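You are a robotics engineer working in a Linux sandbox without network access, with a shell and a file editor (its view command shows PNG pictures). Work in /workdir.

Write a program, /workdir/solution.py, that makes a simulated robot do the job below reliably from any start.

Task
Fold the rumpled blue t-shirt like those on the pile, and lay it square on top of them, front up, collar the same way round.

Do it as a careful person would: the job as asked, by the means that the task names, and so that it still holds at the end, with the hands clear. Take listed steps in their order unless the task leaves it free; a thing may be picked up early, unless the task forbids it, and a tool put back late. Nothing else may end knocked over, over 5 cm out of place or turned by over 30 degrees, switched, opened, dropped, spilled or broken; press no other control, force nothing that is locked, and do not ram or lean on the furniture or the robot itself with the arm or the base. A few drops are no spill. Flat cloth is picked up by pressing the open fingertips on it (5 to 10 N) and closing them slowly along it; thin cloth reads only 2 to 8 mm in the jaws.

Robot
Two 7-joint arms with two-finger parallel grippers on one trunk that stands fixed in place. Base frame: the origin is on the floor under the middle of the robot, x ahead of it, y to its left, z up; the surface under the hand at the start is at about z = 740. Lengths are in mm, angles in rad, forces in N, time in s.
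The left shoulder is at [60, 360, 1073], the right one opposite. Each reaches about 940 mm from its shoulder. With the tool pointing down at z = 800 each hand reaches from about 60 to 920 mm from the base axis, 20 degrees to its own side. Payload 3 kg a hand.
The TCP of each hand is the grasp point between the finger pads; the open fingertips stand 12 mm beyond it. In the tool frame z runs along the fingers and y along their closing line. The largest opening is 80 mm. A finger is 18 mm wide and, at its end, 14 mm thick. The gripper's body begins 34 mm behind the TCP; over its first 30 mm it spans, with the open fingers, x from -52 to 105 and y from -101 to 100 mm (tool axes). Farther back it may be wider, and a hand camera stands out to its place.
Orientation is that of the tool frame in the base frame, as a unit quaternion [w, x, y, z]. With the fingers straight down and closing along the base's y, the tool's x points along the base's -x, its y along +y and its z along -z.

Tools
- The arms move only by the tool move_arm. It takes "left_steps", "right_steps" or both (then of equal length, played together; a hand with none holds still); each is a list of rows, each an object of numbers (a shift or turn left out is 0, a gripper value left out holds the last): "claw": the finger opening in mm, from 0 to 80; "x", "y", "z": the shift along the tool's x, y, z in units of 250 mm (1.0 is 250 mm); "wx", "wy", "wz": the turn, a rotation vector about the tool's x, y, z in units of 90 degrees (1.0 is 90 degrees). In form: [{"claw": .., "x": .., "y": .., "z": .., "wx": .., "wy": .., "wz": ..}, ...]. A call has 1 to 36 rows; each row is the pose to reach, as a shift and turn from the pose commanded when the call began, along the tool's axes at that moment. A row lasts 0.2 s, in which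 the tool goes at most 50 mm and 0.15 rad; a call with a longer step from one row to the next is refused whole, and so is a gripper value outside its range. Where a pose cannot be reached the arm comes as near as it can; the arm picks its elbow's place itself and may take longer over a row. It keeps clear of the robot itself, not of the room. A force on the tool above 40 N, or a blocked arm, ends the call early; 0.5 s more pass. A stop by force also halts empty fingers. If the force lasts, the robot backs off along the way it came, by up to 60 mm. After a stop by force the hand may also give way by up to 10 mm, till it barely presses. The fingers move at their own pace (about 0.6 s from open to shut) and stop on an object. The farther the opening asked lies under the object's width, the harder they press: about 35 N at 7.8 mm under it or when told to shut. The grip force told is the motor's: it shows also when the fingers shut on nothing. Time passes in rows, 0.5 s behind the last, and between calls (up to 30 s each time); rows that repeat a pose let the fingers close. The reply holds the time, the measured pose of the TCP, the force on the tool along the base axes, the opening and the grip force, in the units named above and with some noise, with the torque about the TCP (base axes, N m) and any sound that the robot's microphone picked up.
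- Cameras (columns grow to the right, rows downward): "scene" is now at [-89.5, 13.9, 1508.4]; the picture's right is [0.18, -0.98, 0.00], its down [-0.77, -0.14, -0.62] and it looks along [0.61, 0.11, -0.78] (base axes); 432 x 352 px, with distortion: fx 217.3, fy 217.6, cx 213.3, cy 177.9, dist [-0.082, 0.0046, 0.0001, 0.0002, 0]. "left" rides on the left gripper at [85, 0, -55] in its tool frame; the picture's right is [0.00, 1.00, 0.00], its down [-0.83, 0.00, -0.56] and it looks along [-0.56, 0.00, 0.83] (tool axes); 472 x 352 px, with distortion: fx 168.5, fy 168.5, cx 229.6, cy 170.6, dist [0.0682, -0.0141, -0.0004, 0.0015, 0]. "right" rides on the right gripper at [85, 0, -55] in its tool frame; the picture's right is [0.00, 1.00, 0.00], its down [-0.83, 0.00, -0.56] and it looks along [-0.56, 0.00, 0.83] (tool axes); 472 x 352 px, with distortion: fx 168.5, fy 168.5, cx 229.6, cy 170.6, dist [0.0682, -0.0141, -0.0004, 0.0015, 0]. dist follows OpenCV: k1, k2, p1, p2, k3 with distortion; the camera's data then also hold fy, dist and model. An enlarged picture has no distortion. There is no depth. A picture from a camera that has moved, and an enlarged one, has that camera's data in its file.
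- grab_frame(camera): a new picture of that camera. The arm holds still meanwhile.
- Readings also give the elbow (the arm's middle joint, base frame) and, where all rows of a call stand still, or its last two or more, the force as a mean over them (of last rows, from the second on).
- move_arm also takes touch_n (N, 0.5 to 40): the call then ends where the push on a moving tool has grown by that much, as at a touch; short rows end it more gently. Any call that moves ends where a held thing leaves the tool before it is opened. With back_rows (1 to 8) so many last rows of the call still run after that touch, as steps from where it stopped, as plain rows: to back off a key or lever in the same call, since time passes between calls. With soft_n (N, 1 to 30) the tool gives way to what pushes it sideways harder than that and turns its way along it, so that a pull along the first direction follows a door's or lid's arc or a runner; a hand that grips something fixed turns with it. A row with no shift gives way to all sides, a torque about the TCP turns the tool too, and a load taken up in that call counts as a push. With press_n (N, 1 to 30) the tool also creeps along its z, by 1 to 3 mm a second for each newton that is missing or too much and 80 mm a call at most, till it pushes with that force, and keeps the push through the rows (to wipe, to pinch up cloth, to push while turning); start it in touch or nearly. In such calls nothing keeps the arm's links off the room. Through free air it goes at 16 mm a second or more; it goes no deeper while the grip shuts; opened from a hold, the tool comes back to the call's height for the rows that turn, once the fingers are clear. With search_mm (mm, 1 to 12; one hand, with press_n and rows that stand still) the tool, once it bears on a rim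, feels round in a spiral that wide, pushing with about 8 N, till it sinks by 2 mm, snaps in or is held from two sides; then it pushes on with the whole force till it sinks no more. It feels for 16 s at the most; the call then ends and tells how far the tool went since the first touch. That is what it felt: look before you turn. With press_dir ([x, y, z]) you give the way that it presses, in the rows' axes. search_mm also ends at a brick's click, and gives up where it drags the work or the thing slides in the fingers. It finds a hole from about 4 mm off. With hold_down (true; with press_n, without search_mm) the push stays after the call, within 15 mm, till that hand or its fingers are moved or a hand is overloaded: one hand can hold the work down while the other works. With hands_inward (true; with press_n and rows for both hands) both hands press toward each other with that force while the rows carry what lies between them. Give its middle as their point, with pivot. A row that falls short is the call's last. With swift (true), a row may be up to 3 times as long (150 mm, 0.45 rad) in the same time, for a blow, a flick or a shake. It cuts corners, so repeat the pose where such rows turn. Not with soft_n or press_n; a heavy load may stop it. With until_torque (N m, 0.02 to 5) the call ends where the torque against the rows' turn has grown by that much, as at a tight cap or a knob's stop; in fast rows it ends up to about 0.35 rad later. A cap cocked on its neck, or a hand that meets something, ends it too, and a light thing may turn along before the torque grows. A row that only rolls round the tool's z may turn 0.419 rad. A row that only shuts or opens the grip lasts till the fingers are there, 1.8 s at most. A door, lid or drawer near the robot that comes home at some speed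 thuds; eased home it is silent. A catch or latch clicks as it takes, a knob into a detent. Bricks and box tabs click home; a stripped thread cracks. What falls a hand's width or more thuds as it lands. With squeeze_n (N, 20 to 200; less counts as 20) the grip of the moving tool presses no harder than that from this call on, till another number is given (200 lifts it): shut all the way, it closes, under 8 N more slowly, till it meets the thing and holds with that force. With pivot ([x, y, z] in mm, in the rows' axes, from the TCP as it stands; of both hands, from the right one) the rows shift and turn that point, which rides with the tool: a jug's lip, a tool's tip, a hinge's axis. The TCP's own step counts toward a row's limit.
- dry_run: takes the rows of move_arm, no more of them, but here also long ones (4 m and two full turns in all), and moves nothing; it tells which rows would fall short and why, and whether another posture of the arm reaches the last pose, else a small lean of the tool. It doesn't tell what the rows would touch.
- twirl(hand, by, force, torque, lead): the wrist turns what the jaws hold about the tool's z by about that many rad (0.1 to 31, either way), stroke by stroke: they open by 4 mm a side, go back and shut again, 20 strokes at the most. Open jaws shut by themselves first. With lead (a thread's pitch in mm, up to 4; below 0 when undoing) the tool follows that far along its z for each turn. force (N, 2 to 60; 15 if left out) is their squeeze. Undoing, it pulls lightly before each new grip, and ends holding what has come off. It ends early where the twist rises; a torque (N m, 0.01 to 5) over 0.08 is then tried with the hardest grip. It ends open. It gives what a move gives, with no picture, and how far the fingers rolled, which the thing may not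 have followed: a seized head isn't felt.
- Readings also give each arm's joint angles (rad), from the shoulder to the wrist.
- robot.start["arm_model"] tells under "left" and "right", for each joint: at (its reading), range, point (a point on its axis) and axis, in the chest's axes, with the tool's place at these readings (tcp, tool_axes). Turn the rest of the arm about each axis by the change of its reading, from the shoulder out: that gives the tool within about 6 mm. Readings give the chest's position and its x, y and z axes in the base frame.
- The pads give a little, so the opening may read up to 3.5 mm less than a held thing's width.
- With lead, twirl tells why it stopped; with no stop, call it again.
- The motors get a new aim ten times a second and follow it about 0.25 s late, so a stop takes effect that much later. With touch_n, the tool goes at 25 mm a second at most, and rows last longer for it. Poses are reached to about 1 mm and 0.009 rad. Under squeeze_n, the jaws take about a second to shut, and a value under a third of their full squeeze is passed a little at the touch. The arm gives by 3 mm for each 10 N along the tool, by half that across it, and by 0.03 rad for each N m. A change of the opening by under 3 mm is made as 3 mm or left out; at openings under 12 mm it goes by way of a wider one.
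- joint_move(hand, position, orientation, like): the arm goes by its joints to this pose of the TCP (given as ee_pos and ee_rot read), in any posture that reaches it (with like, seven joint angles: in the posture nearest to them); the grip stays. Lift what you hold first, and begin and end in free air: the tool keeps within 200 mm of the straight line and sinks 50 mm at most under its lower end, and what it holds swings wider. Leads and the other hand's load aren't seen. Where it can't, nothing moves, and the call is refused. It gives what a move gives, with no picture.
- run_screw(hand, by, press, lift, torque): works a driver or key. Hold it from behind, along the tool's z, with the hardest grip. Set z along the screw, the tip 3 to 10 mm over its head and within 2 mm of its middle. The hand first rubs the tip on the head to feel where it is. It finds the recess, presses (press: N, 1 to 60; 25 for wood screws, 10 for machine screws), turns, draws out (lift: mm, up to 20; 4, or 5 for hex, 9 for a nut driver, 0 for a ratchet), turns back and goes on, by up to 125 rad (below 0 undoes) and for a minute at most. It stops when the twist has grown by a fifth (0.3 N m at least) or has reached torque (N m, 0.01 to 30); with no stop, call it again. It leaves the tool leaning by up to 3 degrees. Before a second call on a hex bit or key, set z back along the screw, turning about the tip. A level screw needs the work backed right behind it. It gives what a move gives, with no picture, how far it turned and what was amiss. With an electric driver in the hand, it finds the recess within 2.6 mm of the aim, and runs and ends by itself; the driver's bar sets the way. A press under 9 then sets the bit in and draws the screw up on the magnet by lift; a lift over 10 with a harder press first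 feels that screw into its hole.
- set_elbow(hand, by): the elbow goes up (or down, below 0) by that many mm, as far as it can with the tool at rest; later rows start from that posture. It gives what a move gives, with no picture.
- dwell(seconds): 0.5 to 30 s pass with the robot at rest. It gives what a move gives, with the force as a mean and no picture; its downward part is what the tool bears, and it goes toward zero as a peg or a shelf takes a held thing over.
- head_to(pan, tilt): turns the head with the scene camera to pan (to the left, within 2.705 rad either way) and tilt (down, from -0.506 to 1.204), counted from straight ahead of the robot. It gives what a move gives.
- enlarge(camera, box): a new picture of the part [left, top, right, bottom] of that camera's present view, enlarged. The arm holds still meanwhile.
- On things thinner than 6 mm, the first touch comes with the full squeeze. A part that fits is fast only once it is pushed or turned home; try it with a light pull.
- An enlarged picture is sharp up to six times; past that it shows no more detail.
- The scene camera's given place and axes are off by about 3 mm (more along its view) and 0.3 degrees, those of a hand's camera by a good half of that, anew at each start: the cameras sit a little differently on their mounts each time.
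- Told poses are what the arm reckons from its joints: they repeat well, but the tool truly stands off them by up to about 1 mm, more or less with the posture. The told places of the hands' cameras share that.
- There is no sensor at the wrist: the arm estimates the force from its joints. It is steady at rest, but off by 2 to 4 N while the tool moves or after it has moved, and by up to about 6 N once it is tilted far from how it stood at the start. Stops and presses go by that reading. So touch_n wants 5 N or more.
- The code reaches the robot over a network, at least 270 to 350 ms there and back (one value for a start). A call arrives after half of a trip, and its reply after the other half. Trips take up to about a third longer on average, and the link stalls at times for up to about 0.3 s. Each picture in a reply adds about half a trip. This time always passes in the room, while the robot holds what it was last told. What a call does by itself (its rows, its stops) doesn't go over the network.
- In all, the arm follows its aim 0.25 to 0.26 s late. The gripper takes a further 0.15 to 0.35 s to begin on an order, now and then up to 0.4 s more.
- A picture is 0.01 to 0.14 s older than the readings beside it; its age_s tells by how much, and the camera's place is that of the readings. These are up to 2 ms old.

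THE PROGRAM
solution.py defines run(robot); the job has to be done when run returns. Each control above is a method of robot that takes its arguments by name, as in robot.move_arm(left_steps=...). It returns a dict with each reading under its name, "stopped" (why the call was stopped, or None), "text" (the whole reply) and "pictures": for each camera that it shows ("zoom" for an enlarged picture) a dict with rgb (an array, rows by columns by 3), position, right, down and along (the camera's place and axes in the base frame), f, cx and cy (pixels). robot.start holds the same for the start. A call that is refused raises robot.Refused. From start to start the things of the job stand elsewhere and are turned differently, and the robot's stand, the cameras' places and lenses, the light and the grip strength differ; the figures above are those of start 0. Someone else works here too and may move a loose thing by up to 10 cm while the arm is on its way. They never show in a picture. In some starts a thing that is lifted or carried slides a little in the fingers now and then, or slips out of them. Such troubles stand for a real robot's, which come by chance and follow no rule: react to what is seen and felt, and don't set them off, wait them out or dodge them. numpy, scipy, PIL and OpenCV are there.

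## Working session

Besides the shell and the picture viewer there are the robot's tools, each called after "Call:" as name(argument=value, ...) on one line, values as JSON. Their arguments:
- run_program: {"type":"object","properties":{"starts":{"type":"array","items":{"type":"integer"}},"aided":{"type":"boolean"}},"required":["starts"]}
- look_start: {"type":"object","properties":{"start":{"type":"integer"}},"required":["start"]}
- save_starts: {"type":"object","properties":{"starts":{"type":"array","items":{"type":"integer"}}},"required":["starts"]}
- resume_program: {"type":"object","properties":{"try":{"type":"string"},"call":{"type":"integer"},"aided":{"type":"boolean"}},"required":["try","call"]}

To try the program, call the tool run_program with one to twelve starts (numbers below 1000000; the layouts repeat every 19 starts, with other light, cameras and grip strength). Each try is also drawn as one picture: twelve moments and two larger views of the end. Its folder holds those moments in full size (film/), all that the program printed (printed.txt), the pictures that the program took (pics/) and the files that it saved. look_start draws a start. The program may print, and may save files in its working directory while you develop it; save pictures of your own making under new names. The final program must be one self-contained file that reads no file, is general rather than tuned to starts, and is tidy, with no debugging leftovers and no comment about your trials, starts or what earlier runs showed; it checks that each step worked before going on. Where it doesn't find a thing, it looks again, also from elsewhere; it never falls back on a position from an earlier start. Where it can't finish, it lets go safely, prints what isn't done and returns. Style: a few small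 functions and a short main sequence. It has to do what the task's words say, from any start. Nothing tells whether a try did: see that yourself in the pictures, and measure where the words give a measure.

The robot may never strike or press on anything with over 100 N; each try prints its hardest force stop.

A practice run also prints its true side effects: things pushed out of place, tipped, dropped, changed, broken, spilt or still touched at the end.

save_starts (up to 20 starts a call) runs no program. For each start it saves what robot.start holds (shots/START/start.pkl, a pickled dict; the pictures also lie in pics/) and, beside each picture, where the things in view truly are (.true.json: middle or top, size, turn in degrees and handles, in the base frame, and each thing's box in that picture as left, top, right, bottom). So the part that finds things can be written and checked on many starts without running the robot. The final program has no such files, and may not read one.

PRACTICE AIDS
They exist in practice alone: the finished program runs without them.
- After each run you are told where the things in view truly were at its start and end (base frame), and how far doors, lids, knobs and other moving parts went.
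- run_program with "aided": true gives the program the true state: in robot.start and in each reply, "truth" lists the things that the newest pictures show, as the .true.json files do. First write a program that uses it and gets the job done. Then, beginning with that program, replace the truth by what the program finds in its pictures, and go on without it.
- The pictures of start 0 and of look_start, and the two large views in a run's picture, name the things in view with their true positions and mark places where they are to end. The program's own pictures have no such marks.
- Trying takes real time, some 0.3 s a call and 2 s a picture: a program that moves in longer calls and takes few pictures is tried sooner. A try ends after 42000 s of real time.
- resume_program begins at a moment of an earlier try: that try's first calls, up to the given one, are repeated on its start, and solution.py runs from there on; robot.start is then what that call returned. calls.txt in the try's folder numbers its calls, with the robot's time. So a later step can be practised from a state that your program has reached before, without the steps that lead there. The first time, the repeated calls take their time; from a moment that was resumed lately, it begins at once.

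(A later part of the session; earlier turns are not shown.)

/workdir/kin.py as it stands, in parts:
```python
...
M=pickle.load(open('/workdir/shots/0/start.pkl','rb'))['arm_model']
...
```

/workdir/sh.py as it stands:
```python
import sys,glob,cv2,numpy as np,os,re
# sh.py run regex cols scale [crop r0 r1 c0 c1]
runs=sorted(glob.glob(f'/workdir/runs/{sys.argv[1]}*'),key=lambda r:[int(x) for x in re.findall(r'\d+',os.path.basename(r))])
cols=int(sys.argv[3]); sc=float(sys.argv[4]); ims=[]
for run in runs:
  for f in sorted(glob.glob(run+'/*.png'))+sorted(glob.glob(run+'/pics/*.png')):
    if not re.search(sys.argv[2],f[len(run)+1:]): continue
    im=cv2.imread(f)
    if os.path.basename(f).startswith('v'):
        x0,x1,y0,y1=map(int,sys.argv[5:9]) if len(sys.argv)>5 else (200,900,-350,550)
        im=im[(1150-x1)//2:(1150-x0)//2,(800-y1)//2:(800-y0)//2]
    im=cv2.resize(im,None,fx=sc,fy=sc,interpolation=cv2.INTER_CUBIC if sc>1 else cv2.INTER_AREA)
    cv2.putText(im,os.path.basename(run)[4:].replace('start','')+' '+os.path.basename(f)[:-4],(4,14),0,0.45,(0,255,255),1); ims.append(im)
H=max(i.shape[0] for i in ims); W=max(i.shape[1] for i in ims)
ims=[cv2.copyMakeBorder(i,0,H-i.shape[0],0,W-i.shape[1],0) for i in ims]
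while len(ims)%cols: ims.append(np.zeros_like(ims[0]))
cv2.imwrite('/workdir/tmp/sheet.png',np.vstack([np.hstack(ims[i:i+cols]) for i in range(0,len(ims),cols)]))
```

Call:
run_program(starts=[0,1,2,3,4,5,6,7,8,9,11,13], aided=true)

```text
start 0: the program ran to its end; ended at 39 s after 21 calls; force stops 0; side effects: none; picture: runs/008_start0/film.png
truly, at the start (base frame, mm): blue t-shirt middle [578.0, 74.0, 751.0], its own corners (two of the hem, then the upper outer ends) [[332.0, 305.0, 742.0], [336.0, -136.0, 741.0], [716.0, -185.0, 762.0], [723.0, 306.0, 741.0]], the middle of its top edge [736.0, 60.0, 742.0], 56% lying open; folded blue t-shirt middle [524.0, -384.0, 769.0], turned -89.0 degrees; folded blue t-shirt middle [541.0, -379.0, 749.0], turned -91.0 degrees
truly, at the end (base frame, mm): blue t-shirt middle [533.0, 94.0, 746.0], its own corners (two of the hem, then the upper outer ends) [[460.0, 328.0, 755.0], [441.0, -148.0, 747.0], [435.0, -171.0, 760.0], [449.0, 360.0, 767.0]], the middle of its top edge [337.0, 99.0, 742.0], 52% lying open; folded blue t-shirt middle [524.0, -384.0, 769.0], turned -89.0 degrees; folded blue t-shirt middle [541.0, -379.0, 749.0], turned -91.0 degrees
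EXC Failed('a hand fell 261 mm short')

start 1: the program ran to its end; ended at 40 s after 21 calls; force stops 0; side effects: none; picture: runs/008_start1/film.png
truly, at the start (base frame, mm): blue t-shirt middle [539.0, 136.0, 751.0], its own corners (two of the hem, then the upper outer ends) [[289.0, 362.0, 742.0], [300.0, -79.0, 741.0], [681.0, -120.0, 762.0], [679.0, 371.0, 741.0]], the middle of its top edge [697.0, 125.0, 742.0], 55% lying open; folded blue t-shirt middle [474.0, -334.0, 769.0], turned -89.0 degrees; folded blue t-shirt middle [491.0, -329.0, 749.0], turned -91.0 degrees
truly, at the end (base frame, mm): blue t-shirt middle [482.0, 144.0, 746.0], its own corners (two of the hem, then the upper outer ends) [[412.0, 392.0, 752.0], [371.0, -92.0, 746.0], [396.0, -128.0, 766.0], [394.0, 407.0, 754.0]], the middle of its top edge [289.0, 147.0, 742.0], 52% lying open; folded blue t-shirt middle [474.0, -334.0, 769.0], turned -89.0 degrees; folded blue t-shirt middle [491.0, -329.0, 749.0], turned -91.0 degrees
EXC Failed('a hand fell 261 mm short')

start 2: the program ran to its end; ended at 43 s after 21 calls; force stops 0; side effects: none; picture: runs/008_start2/film.png
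truly, at the start (base frame, mm): blue t-shirt middle [676.0, 109.0, 751.0], its own corners (two of the hem, then the upper outer ends) [[417.0, 324.0, 742.0], [448.0, -117.0, 741.0], [830.0, -140.0, 763.0], [806.0, 349.0, 741.0]], the middle of its top edge [835.0, 104.0, 742.0], 56% lying open; folded blue t-shirt middle [574.0, -384.0, 769.0], turned -89.0 degrees; folded blue t-shirt middle [591.0, -379.0, 749.0], turned -91.0 degrees
truly, at the end (base frame, mm): blue t-shirt middle [578.0, 88.0, 746.0], its own corners (two of the hem, then the upper outer ends) [[499.0, 325.0, 755.0], [493.0, -144.0, 750.0], [490.0, -186.0, 766.0], [476.0, 328.0, 745.0]], the middle of its top edge [378.0, 86.0, 742.0], 52% lying open; folded blue t-shirt middle [574.0, -384.0, 769.0], turned -89.0 degrees; folded blue t-shirt middle [591.0, -379.0, 749.0], turned -91.0 degrees
EXC Failed('a hand fell 280 mm short')

start 3: the program ran to its end; ended at 42 s after 21 calls; force stops 0; side effects: none; picture: runs/008_start3/film.png
truly, at the start (base frame, mm): blue t-shirt middle [563.0, 4.0, 751.0], its own corners (two of the hem, then the upper outer ends) [[337.0, 253.0, 742.0], [305.0, -187.0, 741.0], [681.0, -265.0, 763.0], [726.0, 224.0, 741.0]], the middle of its top edge [720.0, -23.0, 742.0], 56% lying open; folded blue t-shirt middle [474.0, -484.0, 769.0], turned -89.0 degrees; folded blue t-shirt middle [491.0, -479.0, 749.0], turned -91.0 degrees
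truly, at the end (base frame, mm): blue t-shirt middle [477.0, 22.0, 746.0], its own corners (two of the hem, then the upper outer ends) [[415.0, 267.0, 753.0], [393.0, -220.0, 747.0], [383.0, -253.0, 765.0], [394.0, 291.0, 767.0]], the middle of its top edge [276.0, 21.0, 742.0], 54% lying open; folded blue t-shirt middle [474.0, -484.0, 769.0], turned -89.0 degrees; folded blue t-shirt middle [491.0, -479.0, 749.0], turned -91.0 degrees
EXC Failed('a hand fell 307 mm short')

start 4: the program ran to its end; ended at 46 s after 21 calls; force stops 0; side effects: none; picture: runs/008_start4/film.png
truly, at the start (base frame, mm): blue t-shirt middle [568.0, 43.0, 751.0], its own corners (two of the hem, then the upper outer ends) [[292.0, 237.0, 742.0], [358.0, -200.0, 741.0], [741.0, -194.0, 763.0], [679.0, 293.0, 741.0]], the middle of its top edge [727.0, 51.0, 742.0], 56% lying open; folded blue t-shirt middle [474.0, -434.0, 769.0], turned -89.0 degrees; folded blue t-shirt middle [491.0, -429.0, 749.0], turned -91.0 degrees
truly, at the end (base frame, mm): blue t-shirt middle [478.0, 58.0, 746.0], its own corners (two of the hem, then the upper outer ends) [[397.0, 271.0, 752.0], [394.0, -196.0, 751.0], [371.0, -199.0, 754.0], [413.0, 346.0, 767.0]], the middle of its top edge [286.0, 78.0, 742.0], 53% lying open; folded blue t-shirt middle [474.0, -434.0, 769.0], turned -89.0 degrees; folded blue t-shirt middle [491.0, -429.0, 749.0], turned -91.0 degrees
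EXC Failed('a hand fell 249 mm short')

start 5: the program ran to its end; ended at 39 s after 21 calls; force stops 0; side effects: none; picture: runs/008_start5/film.png
truly, at the start (base frame, mm): blue t-shirt middle [536.0, 43.0, 751.0], its own corners (two of the hem, then the upper outer ends) [[287.0, 271.0, 742.0], [296.0, -171.0, 741.0], [677.0, -214.0, 763.0], [678.0, 277.0, 741.0]], the middle of its top edge [694.0, 31.0, 742.0], 56% lying open; folded blue t-shirt middle [474.0, -434.0, 769.0], turned -89.0 degrees; folded blue t-shirt middle [491.0, -429.0, 749.0], turned -91.0 degrees
truly, at the end (base frame, mm): blue t-shirt middle [480.0, 48.0, 746.0], its own corners (two of the hem, then the upper outer ends) [[410.0, 288.0, 754.0], [394.0, -195.0, 751.0], [378.0, -208.0, 754.0], [389.0, 299.0, 748.0]], the middle of its top edge [288.0, 50.0, 742.0], 51% lying open; folded blue t-shirt middle [474.0, -434.0, 769.0], turned -89.0 degrees; folded blue t-shirt middle [491.0, -429.0, 749.0], turned -91.0 degrees
EXC Failed('a hand fell 287 mm short')

start 6: the program ran to its end; ended at 47 s after 21 calls; force stops 0; side effects: none; picture: runs/008_start6/film.png
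truly, at the start (base frame, mm): blue t-shirt middle [554.0, 107.0, 751.0], its own corners (two of the hem, then the upper outer ends) [[278.0, 300.0, 742.0], [345.0, -136.0, 741.0], [728.0, -129.0, 763.0], [664.0, 358.0, 741.0]], the middle of its top edge [713.0, 116.0, 742.0], 56% lying open; folded blue t-shirt middle [474.0, -384.0, 769.0], turned -89.0 degrees; folded blue t-shirt middle [491.0, -379.0, 749.0], turned -91.0 degrees
truly, at the end (base frame, mm): blue t-shirt middle [445.0, -121.0, 758.0], its own corners (two of the hem, then the upper outer ends) [[422.0, -51.0, 756.0], [416.0, -110.0, 762.0], [412.0, -215.0, 741.0], [254.0, 30.0, 718.0]], the middle of its top edge [352.0, -146.0, 742.0], 25% lying open; folded blue t-shirt middle [474.0, -384.0, 769.0], turned -89.0 degrees; folded blue t-shirt middle [491.0, -379.0, 749.0], turned -91.0 degrees
EXC Failed('a hand fell 108 mm short')

start 7: the program ran to its end; ended at 17 s after 10 calls; force stops 1, the hardest at 46 N; side effects: ln tee is still touched; picture: runs/008_start7/film.png
truly, at the start (base frame, mm): blue t-shirt middle [564.0, 41.0, 751.0], its own corners (two of the hem, then the upper outer ends) [[298.0, 248.0, 742.0], [342.0, -191.0, 741.0], [725.0, -204.0, 762.0], [686.0, 286.0, 741.0]], the middle of its top edge [723.0, 42.0, 742.0], 55% lying open; folded blue t-shirt middle [474.0, -434.0, 769.0], turned -89.0 degrees; folded blue t-shirt middle [491.0, -429.0, 749.0], turned -91.0 degrees
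truly, at the end (base frame, mm): blue t-shirt middle [560.0, 40.0, 751.0], its own corners (two of the hem, then the upper outer ends) [[306.0, 238.0, 741.0], [345.0, -186.0, 743.0], [725.0, -204.0, 762.0], [686.0, 286.0, 741.0]], the middle of its top edge [723.0, 42.0, 742.0], 57% lying open; folded blue t-shirt middle [491.0, -429.0, 749.0], turned -91.0 degrees; folded blue t-shirt middle [474.0, -434.0, 769.0], turned -89.0 degrees
EXC Failed('stopped in row 1 (left hand): the force on the tool passed its limit at 46 N (the readings are from after the stop); the commanded pose is now the measured one')

start 8: the program ran to its end; ended at 42 s after 21 calls; force stops 0; side effects: none; picture: runs/008_start8/film.png
truly, at the start (base frame, mm): blue t-shirt middle [556.0, 86.0, 751.0], its own corners (two of the hem, then the upper outer ends) [[331.0, 337.0, 742.0], [297.0, -103.0, 741.0], [672.0, -183.0, 763.0], [720.0, 306.0, 741.0]], the middle of its top edge [713.0, 59.0, 742.0], 55% lying open; folded blue t-shirt middle [474.0, -384.0, 769.0], turned -89.0 degrees; folded blue t-shirt middle [491.0, -379.0, 749.0], turned -91.0 degrees
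truly, at the end (base frame, mm): blue t-shirt middle [480.0, 104.0, 746.0], its own corners (two of the hem, then the upper outer ends) [[411.0, 338.0, 749.0], [389.0, -141.0, 748.0], [375.0, -168.0, 759.0], [389.0, 365.0, 755.0]], the middle of its top edge [280.0, 110.0, 742.0], 53% lying open; folded blue t-shirt middle [474.0, -384.0, 769.0], turned -89.0 degrees; folded blue t-shirt middle [491.0, -379.0, 749.0], turned -91.0 degrees
EXC Failed('a hand fell 261 mm short')

start 9: the program ran to its end; ended at 43 s after 21 calls; force stops 0; side effects: none; picture: runs/008_start9/film.png
truly, at the start (base frame, mm): blue t-shirt middle [554.0, 72.0, 751.0], its own corners (two of the hem, then the upper outer ends) [[312.0, 306.0, 742.0], [309.0, -135.0, 741.0], [688.0, -189.0, 762.0], [702.0, 302.0, 741.0]], the middle of its top edge [712.0, 55.0, 742.0], 56% lying open; folded blue t-shirt middle [474.0, -384.0, 769.0], turned -89.0 degrees; folded blue t-shirt middle [491.0, -379.0, 749.0], turned -91.0 degrees
truly, at the end (base frame, mm): blue t-shirt middle [481.0, 98.0, 746.0], its own corners (two of the hem, then the upper outer ends) [[420.0, 337.0, 753.0], [393.0, -145.0, 748.0], [382.0, -169.0, 761.0], [390.0, 363.0, 761.0]], the middle of its top edge [282.0, 103.0, 742.0], 54% lying open; folded blue t-shirt middle [474.0, -384.0, 769.0], turned -89.0 degrees; folded blue t-shirt middle [491.0, -379.0, 749.0], turned -91.0 degrees
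EXC Failed('a hand fell 261 mm short')

start 11: the program ran to its end; ended at 42 s after 21 calls; force stops 0; side effects: none; picture: runs/008_start11/film.png
truly, at the start (base frame, mm): blue t-shirt middle [534.0, -46.0, 751.0], its own corners (two of the hem, then the upper outer ends) [[284.0, 180.0, 742.0], [296.0, -261.0, 741.0], [676.0, -304.0, 760.0], [674.0, 189.0, 741.0]], the middle of its top edge [692.0, -57.0, 742.0], 56% lying open; folded blue t-shirt middle [474.0, -484.0, 769.0], turned -89.0 degrees; folded blue t-shirt middle [491.0, -479.0, 749.0], turned -91.0 degrees
truly, at the end (base frame, mm): blue t-shirt middle [485.0, 19.0, 746.0], its own corners (two of the hem, then the upper outer ends) [[414.0, 263.0, 753.0], [406.0, -225.0, 751.0], [386.0, -246.0, 761.0], [391.0, 276.0, 752.0]], the middle of its top edge [285.0, 21.0, 742.0], 53% lying open; folded blue t-shirt middle [474.0, -484.0, 769.0], turned -89.0 degrees; folded blue t-shirt middle [491.0, -479.0, 749.0], turned -91.0 degrees
EXC Failed('a hand fell 292 mm short')

start 13: the program ran to its end; ended at 45 s after 21 calls; force stops 0; side effects: none; picture: runs/008_start13/film.png
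truly, at the start (base frame, mm): blue t-shirt middle [622.0, -20.0, 751.0], its own corners (two of the hem, then the upper outer ends) [[361.0, 193.0, 742.0], [395.0, -247.0, 741.0], [778.0, -268.0, 763.0], [750.0, 222.0, 741.0]], the middle of its top edge [781.0, -23.0, 742.0], 56% lying open; folded blue t-shirt middle [524.0, -484.0, 769.0], turned -89.0 degrees; folded blue t-shirt middle [541.0, -479.0, 749.0], turned -91.0 degrees
truly, at the end (base frame, mm): blue t-shirt middle [522.0, 19.0, 746.0], its own corners (two of the hem, then the upper outer ends) [[453.0, 255.0, 753.0], [439.0, -222.0, 747.0], [430.0, -252.0, 765.0], [426.0, 277.0, 752.0]], the middle of its top edge [323.0, 19.0, 742.0], 53% lying open; folded blue t-shirt middle [524.0, -484.0, 769.0], turned -89.0 degrees; folded blue t-shirt middle [541.0, -479.0, 749.0], turned -91.0 degrees
EXC Failed('a hand fell 288 mm short')
```

```bash
cd /workdir && cat runs/008_start0/log.txt | cut -c1-330; echo; cat runs/008_start7/log.txt | cut -c1-330; echo; cat runs/008_start6/log.txt | cut -c1-250; python3 sh.py 008 'side' 6 0.8
```

```text
   truth {centre: [578, 74, 751], corners: [[319, 296, 764], [333, -138, 754], [748, -178, 752], [751, 303, 760]], top_z: 785, own_corners: [[332, 305, 742], [336, -136, 741], [716, -185, 762], [723, 306, 741]], lies_open: 0.56, neck: [736, 60, 742]}
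#2 move_arm t=2.4/2 l[584, 272, 1125] F[2.7, -2.8, 0.2] o79.9 r[584, -128, 1124] F[-0.2, -0.5, -0.3] o79.9
corners [310.0, 293.1] [325.8, -133.2] edge 298.0
#5 move_arm t=6.5/5 l[322, 289, 805] F[1.5, -0.2, 2.3] o40.1 r[334, -125, 802] F[-0.3, -0.2, -0.1] o40.1
#8 move_arm t=8.7/14 l[321, 289, 762] F[1.7, -0.4, 1.9] o40.1 r[333, -124, 760] F[1.1, -1.0, -0.2] o40.1
#9 move_arm t=11.3/48 l[321, 288, 760] F[2.7, -1.3, 7.1] o3.7 r[334, -124, 756] F[1.4, 0.9, 6.1] o3.7
#10 move_arm t=16.6/141 l[272, 304, 1428] F[0.5, -1.7, -1.8] o3.7 r[272, -135, 1427] F[0.7, -0.7, -0.4] o3.7
#11 move_arm t=17.8/157 l[274, 305, 1430] F[-0.2, -2.6, -1.1] o3.7 r[274, -139, 1431] F[0.1, 1.1, -1.5] o3.7
#12 move_arm t=23.0/243 l[825, 305, 1004] F[0.4, -2.6, 0.4] o3.7 r[824, -137, 1001] F[1.2, -1.5, 0.0] o3.7
   truth {centre: [618, 94, 803], corners: [[443, 394, 748], [434, -208, 751], [841, -149, 982], [841, 320, 997]], top_z: 1009, own_corners: [[830, 323, 994], [830, -142, 987], [435, -172, 762], [449, 363, 768]], lies_open: 0.71, neck: [337, 99, 742]}
#15 move_arm t=27.9/315 l[447, 304, 767] F[0.6, -1.9, 3.6] o3.7 r[448, -137, 764] F[1.0, -0.5, -0.2] o3.7
#16 move_arm t=30.2/347 l[448, 305, 764] F[-0.2, -1.5, 2.0] o34.7 r[448, -137, 764] F[0.1, -0.4, 0.1] o34.7
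#17 move_arm t=31.8/360 l[448, 305, 854] F[1.1, -0.8, -0.3] o34.7 r[449, -138, 853] F[0.5, 0.3, -0.7] o34.7
#18 move_arm t=34.2/361 l[567, 282, 1125] F[2.1, -2.5, 2.5] o34.7 r[567, -117, 1126] F[0.8, -0.9, 0.1] o34.7
   truth {centre: [533, 94, 746], corners: [[444, 393, 749], [434, -208, 751], [697, -156, 746], [698, 341, 747]], top_z: 775, own_corners: [[460, 328, 755], [441, -148, 747], [435, -171, 760], [449, 360, 767]], lies_open: 0.52, neck: [337, 99, 742]}
length 386.4 width 488.0 v 0.4 neck off 11.0
#21 move_arm t=38.4/364 l[496, 5, 970] F[2.1, -0.9, 2.9] o43.5 r[642, -132, 963] F[-0.1, -0.9, 0.2] o43.9
Traceback (most recent call last):
  File "solution.py", line 365, in run
    main(Spy(robot))
    ~~~~^^^^^^^^^^^^
  File "solution.py", line 280, in main
    fold_side(arms, side, shirt, line, v, ends[side], diag)
    ~~~~~~~~~^^^^^^^^^^^^^^^^^^^^^^^^^^^^^^^^^^^^^^^^^^^^^^
  File "solution.py", line 227, in fold_side
    pinch(arms, {h: (p, heading(v) + yaw) for h, (p, yaw) in grips.items()}, opening, 6)
    ~~~~~^^^^^^^^^^^^^^^^^^^^^^^^^^^^^^^^^^^^^^^^^^^^^^^^^^^^^^^^^^^^^^^^^^^^^^^^^^^^^^^
  File "solution.py", line 181, in pinch
    arms.go({h: [spot(h, p, yaw, 110), spot(h, p, yaw, 50)] for h, (p, yaw) in spots.items()}, claw=opening)
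    ~~~~~~~^^^^^^^^^^^^^^^^^^^^^^^^^^^^^^^^^^^^^^^^^^^^^^^^^^^^^^^^^^^^^^^^^^^^^^^^^^^^^^^^^^^^^^^^^^^^^^^^^
  File "solution.py", line 100, in go
    raise Failed(self.state["stopped"] or "a hand fell %.0f mm short" % miss)
<run_path>.Failed: a hand fell 261 mm short


   truth {centre: [564, 41, 751], corners: [[286, 237, 764], [340, -193, 754], [757, -194, 752], [714, 285, 760]], top_z: 785, own_corners: [[298, 248, 742], [342, -191, 741], [725, -204, 762], [686, 286, 741]], lies_open: 0.55, neck: [723, 42, 742]}
#2 move_arm t=2.2/2 l[574, 242, 1126] F[0.3, -2.5, -1.1] o80.0 r[575, -158, 1125] F[-0.1, -1.2, -0.9] o80.0
corners [302.4, 232.2] [334.9, -190.0] edge 254.0
#5 move_arm t=6.4/5 l[314, 231, 805] F[-0.1, -0.6, 0.7] o40.0 r[341, -180, 802] F[0.3, -1.5, 0.1] o40.0
#8 move_arm t=8.8/11 l[315, 229, 763] F[-0.3, -0.5, 1.3] o40.0 r[342, -181, 760] F[-1.3, -1.7, 0.1] o40.0
#9 move_arm t=15.6/131 l[312, 227, 758] F[1.5, -2.0, 2.5] o3.8 r[342, -182, 754] F[-0.4, 0.9, 10.6] o3.8
#10 move_arm t=16.5/148 l[312, 227, 757] F[-0.1, 1.3, 7.4] o3.6 r[342, -181, 756] F[-0.4, -1.4, 0.6] o3.8 stops so far: 1, the hardest at 46 N | stopped in row 1 (left hand): the force on the tool passed its limit at 46 N (the readings are from after the stop); the commanded pose is now the measured one
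Traceback (most recent call last):
  File "solution.py", line 365, in run
    main(Spy(robot))
    ~~~~^^^^^^^^^^^^
  File "solution.py", line 268, in main
    path(arms, {h: pose(h, arms.now(h)[0] + [20, 0, 50], heading(v) + SIDE[h] * 45) for h in HANDS}, held(m[0] + 150, 300, (m[1] + yc) / 2, 222), held(m[0] + 120, 690), held(edge - 25, 690), rest=2)
    ~~~~^^^^^^^^^^^^^^^^^^^^^^^^^^^^^^^^^^^^^^^^^^^^^^^^^^^^^^^^^^^^^^^^^^^^^^^^^^^^^^^^^^^^^^^^^^^^^^^^^^^^^^^^^^^^^^^^^^^^^^^^^^^^^^^^^^^^^^^^^^^^^^^^^^^^^^^^^^^^^^^^^^^^^^^^^^^^^^^^^^^^^^^^^^^^^^
  File "solution.py", line 193, in path
    arms.go({h: [s[h] for s in stations] for h in HANDS}, **options)
    ~~~~~~~^^^^^^^^^^^^^^^^^^^^^^^^^^^^^^^^^^^^^^^^^^^^^^^^^^^^^^^^^
  File "solution.py", line 100, in go
    raise Failed(self.state["stopped"] or "a hand fell %.0f mm short" % miss)
<run_path>.Failed: stopped in row 1 (left hand): the force on the tool passed its limit at 46 N (the readings are from after the stop); the commanded pose is now the measured one


   truth {centre: [554, 107, 751], corners: [[267, 289, 764], [343, -138, 754], [759, -118, 752], [692, 358, 760]], top_z: 785, own_corners: [[278, 300, 742], [345, -136, 741], [728, -129, 763], [664, 358, 741]], lies_open: 0.56, neck: [713, 116, 742
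#2 move_arm t=2.2/2 l[568, 304, 1125] F[2.0, -0.8, -1.3] o80.0 r[568, -96, 1124] F[-0.5, 1.2, -0.5] o80.0
corners [293.2, 278.8] [356.6, -126.3] edge 256.0
#5 move_arm t=6.3/5 l[306, 278, 805] F[2.4, 0.4, 0.6] o40.2 r[363, -116, 802] F[-1.3, 0.7, 0.1] o40.2
#8 move_arm t=8.5/13 l[308, 277, 763] F[1.4, 0.5, -0.5] o40.2 r[363, -117, 760] F[-0.8, 1.6, 1.8] o40.2
#9 move_arm t=15.3/128 l[305, 273, 757] F[2.6, 0.5, 5.1] o1.6 r[363, -117, 755] F[-1.9, 0.2, 7.0] o4.7
#10 move_arm t=20.6/221 l[406, 305, 1426] F[3.9, -0.5, -2.4] o0.0 r[402, -136, 1426] F[-1.6, 1.0, -2.2] o4.7
#11 move_arm t=22.6/244 l[230, 308, 1431] F[2.8, -0.9, -0.8] o0.0 r[230, -136, 1430] F[-1.9, 1.4, -1.8] o4.7
#12 move_arm t=27.8/316 l[781, 308, 1000] F[0.5, 0.0, -0.8] o0.0 r[781, -136, 1002] F[-1.5, 0.8, -2.2] o4.7
   truth {centre: [476, -123, 786], corners: [[291, -189, 754], [792, -158, 985], [788, -135, 982], [227, 35, 702]], top_z: 1005, own_corners: [[428, -58, 758], [759, -138, 972], [412, -215, 741], [251, 30, 719]], lies_open: 0.28, neck: [352, -146, 7
#15 move_arm t=33.0/387 l[406, 308, 764] F[2.7, -0.2, -0.1] o0.0 r[408, -137, 766] F[1.3, 1.3, 5.3] o4.7
#16 move_arm t=35.4/415 l[406, 307, 764] F[2.9, 0.1, 0.2] o35.1 r[408, -137, 767] F[-2.1, 0.8, 1.1] o34.3
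#17 move_arm t=37.9/431 l[407, 307, 854] F[2.5, -1.1, -0.9] o35.1 r[408, -138, 854] F[-2.2, 1.6, -0.1] o34.7
#18 move_arm t=40.3/432 l[524, 284, 1125] F[1.7, 1.1, -1.1] o35.1 r[525, -115, 1124] F[-2.2, 1.2, -0.1] o34.7
   truth {centre: [445, -121, 758], corners: [[289, -189, 747], [622, -245, 772], [619, -49, 771], [227, 31, 703]], top_z: 799, own_corners: [[422, -51, 756], [416, -110, 762], [412, -215, 741], [254, 30, 718]], lies_open: 0.25, neck: [352, -146, 742
length 389.7 width 499.5 v 4.0 neck off 47.2
#21 move_arm t=46.9/436 l[330, -461, 888] F[0.8, -1.1, -0.7] o44.1 r[632, -508, 875] F[-1.8, 1.6, -1.3] o43.7
Traceback (most recent call last):
  File "solution.py", line 365, in run
    main(Spy(robot))
    ~~~~^^^^^^^^^^^^
  File "solution.py", line 280, in main
    fold_side(arms, side, shirt, line, v, ends[side], diag)
    ~~~~~~~~~^^^^^^^^^^^^^^^^^^^^^^^^^^^^^^^^^^^^^^^^^^^^^^
  File "solution.py", line 227, in fold_side
    pinch(arms, {h: (p, heading(v) + yaw) for h, (p, yaw) in grips.items()}, opening, 6)
    ~~~~~^^^^^^^^^^^^^^^^^^^^^^^^^^^^^^^^^^^^^^^^^^^^^^^^^^^^^^^^^^^^^^^^^^^^^^^^^^^^^^^
  File "solution.py", line 181, in pinch
    arms.go({h: [spot(h, p, yaw, 110), spot(h, p, yaw, 50)] for h, (p, yaw) in spots.items()}, claw=opening)
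    ~~~~~~~^^^^^^^^^^^^^^^^^^^^^^^^^^^^^^^^^^^^^^^^^^^^^^^^^^^^^^^^^^^^^^^^^^^^^^^^^^^^^^^^^^^^^^^^^^^^^^^^^
  File "solution.py", line 100, in go
    raise Failed(self.state["stopped"] or "a hand fell %.0f mm short" % miss)
<run_path>.Failed: a hand fell 108 mm short
```

View /workdir/tmp/sheet.png

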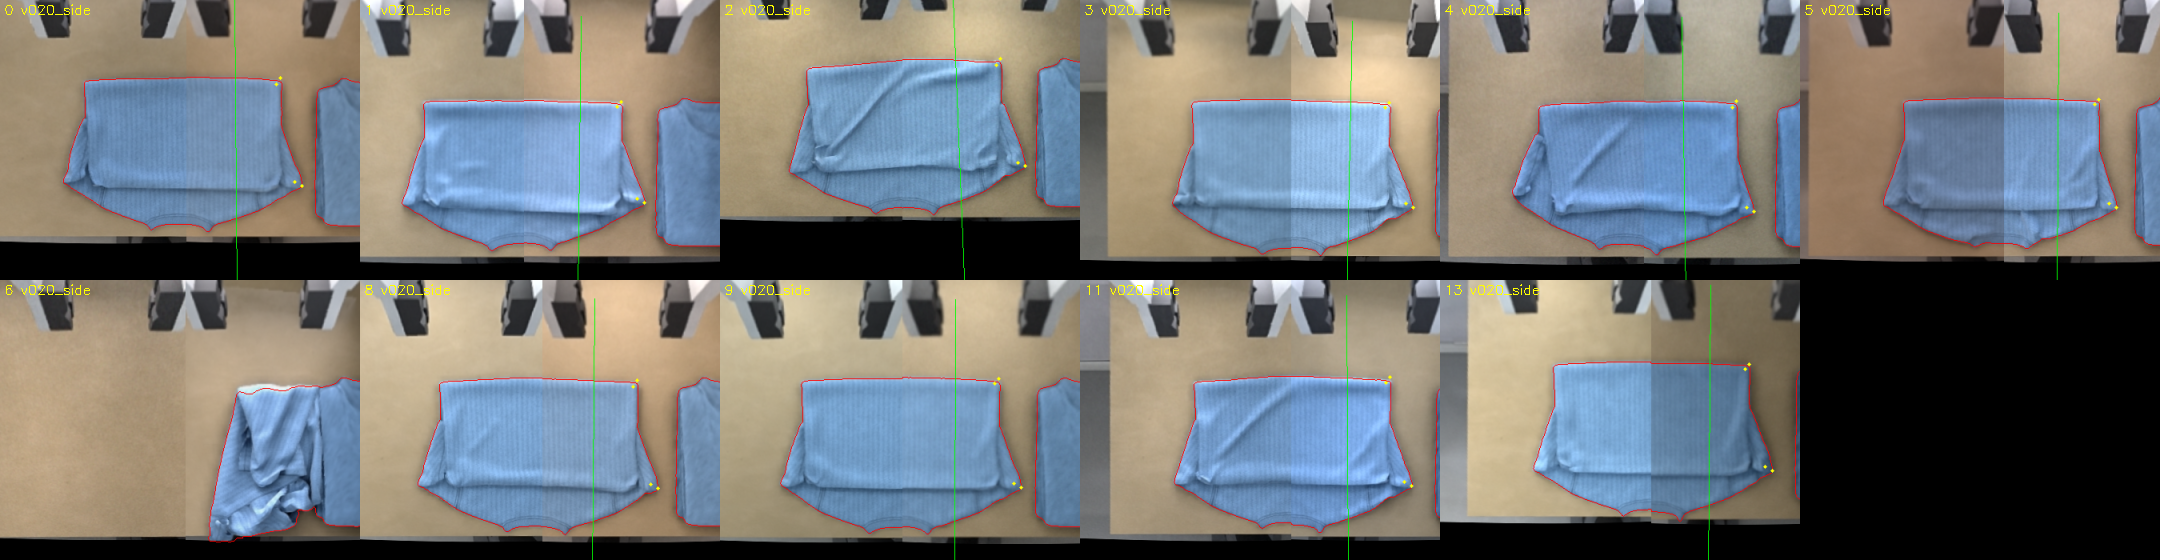

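```bash
cd /workdir && tail -5 runs/008_start0/calls.txt | cut -c1-600; ls runs/008_start0 runs/008_start0/film; cat kin.py | head -80
```

```text
17 31.8 s move_arm
18 34.2 s move_arm
19 34.5 s grab_frame
20 35.0 s grab_frame
21 38.4 s move_arm
runs/008_start0:
calls.txt
film
film.png
log.txt
pics
printed.txt
s014_drag.png
solution.py
v004_start.png
v020_side.png

runs/008_start0/film:
00_0s.png
01_0s.png
02_0s.png
03_7s.png
04_17s.png
05_23s.png
06_23s.png
07_23s.png
08_30s.png
09_38s.png
10_38s.png
11_39s.png
import numpy as np, pickle
from scipy.spatial.transform import Rotation as Rot
from scipy.optimize import least_squares
from lib import tool
M=pickle.load(open('/workdir/shots/0/start.pkl','rb'))['arm_model']
C=np.array([0,0,1073.])
def fk(h,q):
    m=M[h]; R=np.eye(3); t=np.zeros(3); pts=[]
    for i in range(7):
        p=R@np.array(m['point'][i])+t; a=R@np.array(m['axis'][i]); pts.append(p+C)
        D=Rot.from_rotvec(a/np.linalg.norm(a)*(q[i]-m['at'][i])).as_matrix()
        R=D@R; t=D@(t-p)+p
    return R@np.array(m['tcp'])+t+C, R@np.array(m['tool_axes']).T, np.array(pts)
def ik(h,p,R,q0,fix=None):
    rg=np.array(M[h]['range'])
    def f(q):
        P,Rr,_=fk(h,q)
        e=[*(P-p),*(300*Rot.from_matrix(Rr@R.T).as_rotvec()),*(0.3*(q-q0))]
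        if fix: e.append(200*(q[fix[0]]-fix[1]))
        return e
    s=least_squares(f,np.clip(q0,rg[:,0]+.02,rg[:,1]-.02),bounds=(rg[:,0],rg[:,1]))
    return s.x,np.linalg.norm(s.fun[:6])
if __name__=='__main__':
    np.set_printoptions(precision=2,suppress=True,linewidth=150)
    for p in ([291,355,830],[291,355,755],[330,240,830]):
      for q1 in (0,-0.6,-1.0,-1.4,-1.8,-2.2):
        q,e=ik('left',np.array(p),tool(-135),np.array([q1,0.5,-q1*0.6,2.8,0.0,0.5,-2.]),fix=(0,q1))
        pts=fk('left',q)[2]
        print(p,q,round(e,1),'elbow',pts[3].round(),'wrist',pts[4].round())
```

View /workdir/runs/008_start0/film.png

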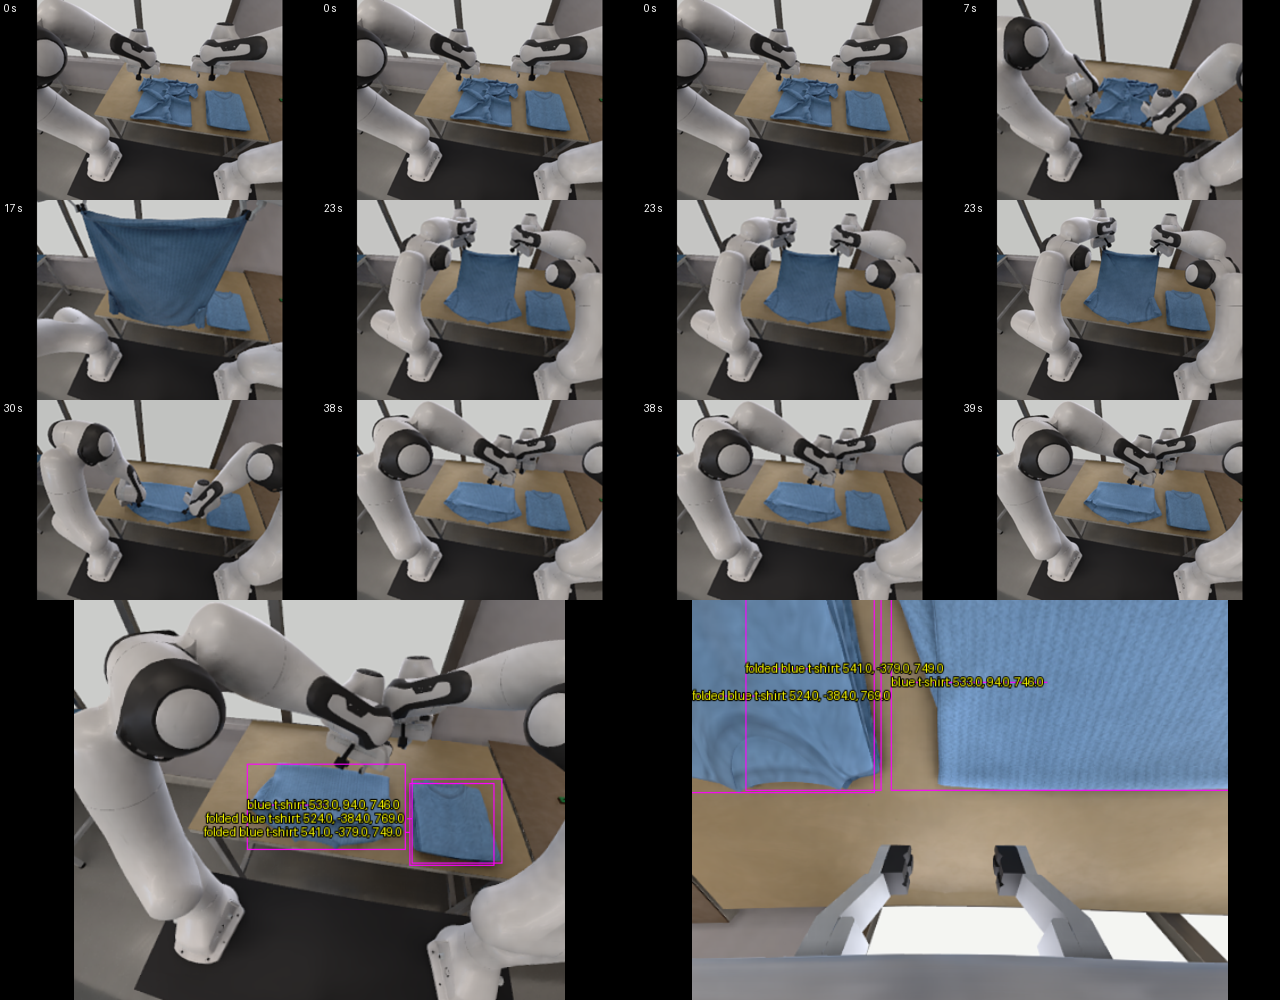

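View /workdir/runs/008_start7/film.png

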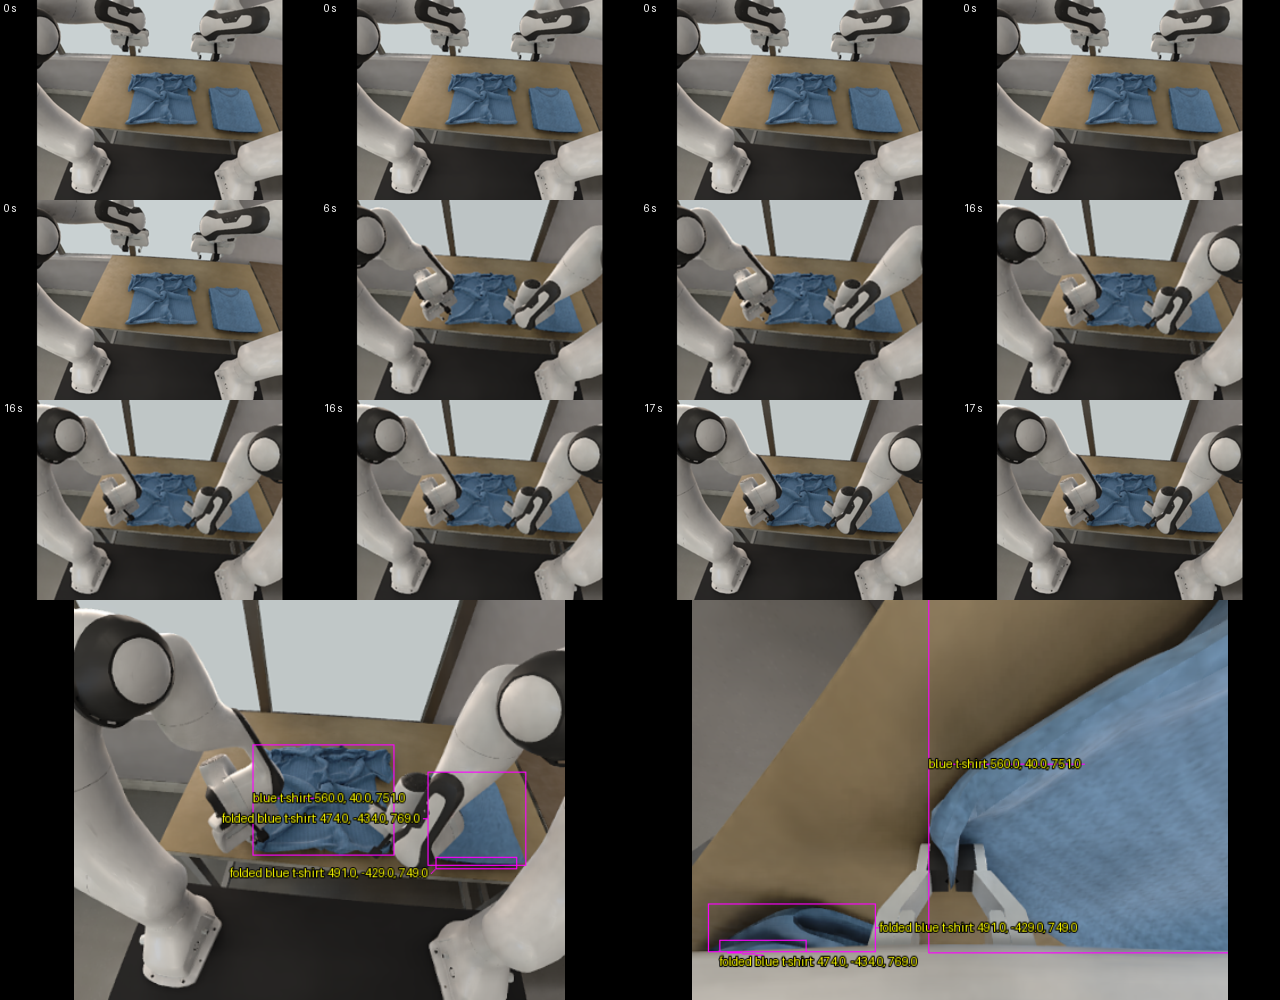

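```bash
cd /workdir && grep -h "^#[589] \|^corners" runs/008_start{1,2,3,4,5,8,9,11,13}/log.txt | cut -c1-200; python3 -c "
from kin import *
np.set_printoptions(precision=2,suppress=True,linewidth=150)
for h in M: print(h, np.array(M[h]['range']).T); print(np.array(M[h]['point'])); print(np.array(M[h]['axis']))
"; python3 sh.py 008 'v004_start' 6 0.8 200 900 -350 450
```

```text
corners [265.1, 350.2] [313.0, -74.8] edge 248.0
#5 move_arm t=6.7/6 l[279, 350, 805] F[-1.9, -0.1, -0.5] o40.0 r[319, -66, 802] F[-1.0, -0.6, 1.0] o40.0
#8 move_arm t=8.9/14 l[278, 349, 763] F[-1.4, -1.6, 1.2] o40.0 r[320, -67, 760] F[-0.3, 0.9, 2.4] o40.0
#9 move_arm t=11.7/51 l[276, 345, 759] F[1.7, 0.0, 7.1] o3.4 r[321, -66, 755] F[-0.3, -1.0, 5.6] o3.1
corners [416.2, 317.8] [436.4, -114.0] edge 354.0
#5 move_arm t=7.4/5 l[424, 309, 802] F[1.1, -0.3, 1.0] o40.0 r[444, -105, 802] F[-0.2, -0.9, 2.1] o40.0
#8 move_arm t=9.7/12 l[424, 311, 760] F[0.5, 0.2, 2.3] o40.0 r[445, -106, 760] F[0.0, -0.9, 2.1] o40.0
#9 move_arm t=12.8/53 l[424, 311, 756] F[0.8, 0.1, 6.4] o3.6 r[444, -106, 756] F[-0.6, -0.4, 6.5] o3.9
corners [316.1, 241.5] [299.2, -186.8] edge 252.0
#5 move_arm t=6.8/5 l[327, 236, 805] F[-0.1, -0.7, 0.3] o40.0 r[310, -184, 806] F[1.7, -0.6, 0.4] o40.0
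#8 move_arm t=9.0/11 l[325, 235, 763] F[0.2, 0.8, 1.3] o40.0 r[308, -181, 762] F[1.9, -0.9, 0.6] o40.0
#9 move_arm t=11.6/49 l[326, 234, 758] F[2.0, -0.8, 9.0] o3.2 r[308, -179, 756] F[1.8, 0.2, 5.1] o3.5
corners [298.4, 228.2] [345.4, -197.1] edge 246.0
#5 move_arm t=7.1/6 l[310, 225, 806] F[0.3, 2.2, -0.4] o40.0 r[352, -189, 802] F[-0.5, 0.6, 0.3] o40.0
#8 move_arm t=9.3/13 l[310, 225, 763] F[0.0, 2.4, 0.3] o40.0 r[352, -189, 760] F[-1.6, -0.6, 0.6] o40.0
#9 move_arm t=16.3/137 l[310, 222, 757] F[1.8, 2.1, 8.4] o4.0 r[353, -187, 755] F[-1.7, 3.1, 9.2] o3.8
corners [270.2, 257.8] [287.8, -167.2] edge 252.0
#5 move_arm t=6.6/5 l[284, 255, 804] F[-0.3, 0.6, -0.5] o40.0 r[298, -163, 806] F[-0.7, 2.3, 0.0] o40.0
#8 move_arm t=8.7/11 l[283, 255, 764] F[-0.2, 0.0, -0.4] o40.0 r[296, -160, 762] F[0.1, 0.2, 0.7] o40.0
#9 move_arm t=11.5/50 l[280, 252, 758] F[1.0, 3.1, 6.8] o3.9 r[296, -159, 756] F[1.8, 0.6, 7.2] o3.9
corners [311.2, 324.8] [290.2, -103.8] edge 250.0
#5 move_arm t=7.0/5 l[322, 319, 806] F[0.1, 0.8, 1.9] o40.1 r[298, -96, 803] F[0.0, -0.5, -1.5] o40.1
#8 move_arm t=9.4/14 l[322, 320, 762] F[-0.7, 0.5, 1.8] o40.1 r[298, -96, 760] F[-0.6, -1.0, 0.0] o40.1
#9 move_arm t=12.3/54 l[321, 318, 760] F[-0.6, 1.2, 6.4] o3.0 r[300, -95, 755] F[-1.1, 1.0, 15.2] o3.4
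corners [286.8, 296.2] [298.8, -132.3] edge 248.0
#5 move_arm t=6.5/5 l[298, 293, 806] F[0.3, 0.9, 1.9] o39.9 r[305, -125, 802] F[1.2, -1.1, 2.3] o39.9
#8 move_arm t=8.7/15 l[300, 293, 763] F[0.6, -1.1, 0.8] o39.9 r[307, -124, 760] F[-0.4, 1.5, 1.6] o39.9
#9 move_arm t=11.6/57 l[298, 290, 759] F[2.4, -1.6, 7.5] o3.5 r[307, -124, 757] F[-0.3, 1.3, 4.5] o3.5
corners [274.2, 169.8] [286.4, -258.0] edge 256.0
#5 move_arm t=6.7/5 l[287, 168, 805] F[-1.8, 0.5, -1.2] o40.0 r[298, -254, 806] F[-0.2, 0.6, 3.3] o40.0
#8 move_arm t=8.9/11 l[286, 166, 764] F[0.0, 0.2, -0.1] o40.0 r[299, -254, 763] F[-0.6, 1.4, 2.2] o40.0
#9 move_arm t=11.8/53 l[284, 163, 758] F[1.1, -2.9, 5.8] o4.3 r[296, -252, 758] F[1.1, 0.6, 5.5] o4.1
corners [346.2, 183.8] [379.6, -244.8] edge 296.0
#5 move_arm t=6.4/5 l[354, 175, 801] F[0.0, -0.4, -0.3] o40.0 r[387, -236, 801] F[0.0, -1.6, -0.4] o40.0
#8 move_arm t=8.5/11 l[355, 178, 761] F[-0.6, 0.4, 0.1] o40.0 r[386, -237, 760] F[-0.3, -2.1, 1.2] o40.0
#9 move_arm t=11.5/55 l[356, 176, 756] F[-0.1, -1.1, 7.4] o3.1 r[389, -236, 756] F[-0.3, 0.8, 2.2] o3.5
left [[-2.86 -1.73 -2.86  0.1  -2.86 -0.58 -3.65]
 [ 2.86  1.73  2.86  3.04  2.86  3.12  2.08]]
[[ 60.  360.    0. ]
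 [ 60.  360.    0. ]
 [ 13.5 369.8 312.4]
 [ 91.1 344.6 324.7]
 [414.9 243.3 127. ]
 [414.9 243.3 127. ]
 [499.  217.4  20. ]]
[[ 0.    0.   -1.  ]
 [ 0.21  0.98  0.  ]
 [ 0.15 -0.03 -0.99]
 [ 0.31  0.95  0.02]
 [-0.71  0.22  0.67]
 [ 0.29  0.96  0.  ]
 [ 0.    0.    1.  ]]
right [[-2.86 -1.73 -2.86  0.1  -2.86 -0.58 -3.65]
 [ 2.86  1.73  2.86  3.04  2.86  3.12  2.08]]
[[  60.  -360.     0. ]
 [  60.  -360.     0. ]
 [  13.6 -375.5  312.2]
 [  87.9 -341.8  324.9]
 [ 421.9 -194.   180.5]
 [ 421.9 -194.   180.5]
 [ 502.6 -158.8   73.5]]
[[ 0.    0.    1.  ]
 [-0.32  0.95  0.  ]
 [-0.15 -0.05  0.99]
 [-0.41  0.91 -0.02]
 [ 0.76  0.33 -0.55]
 [-0.4   0.92 -0.  ]
 [ 0.   -0.   -1.  ]]
```

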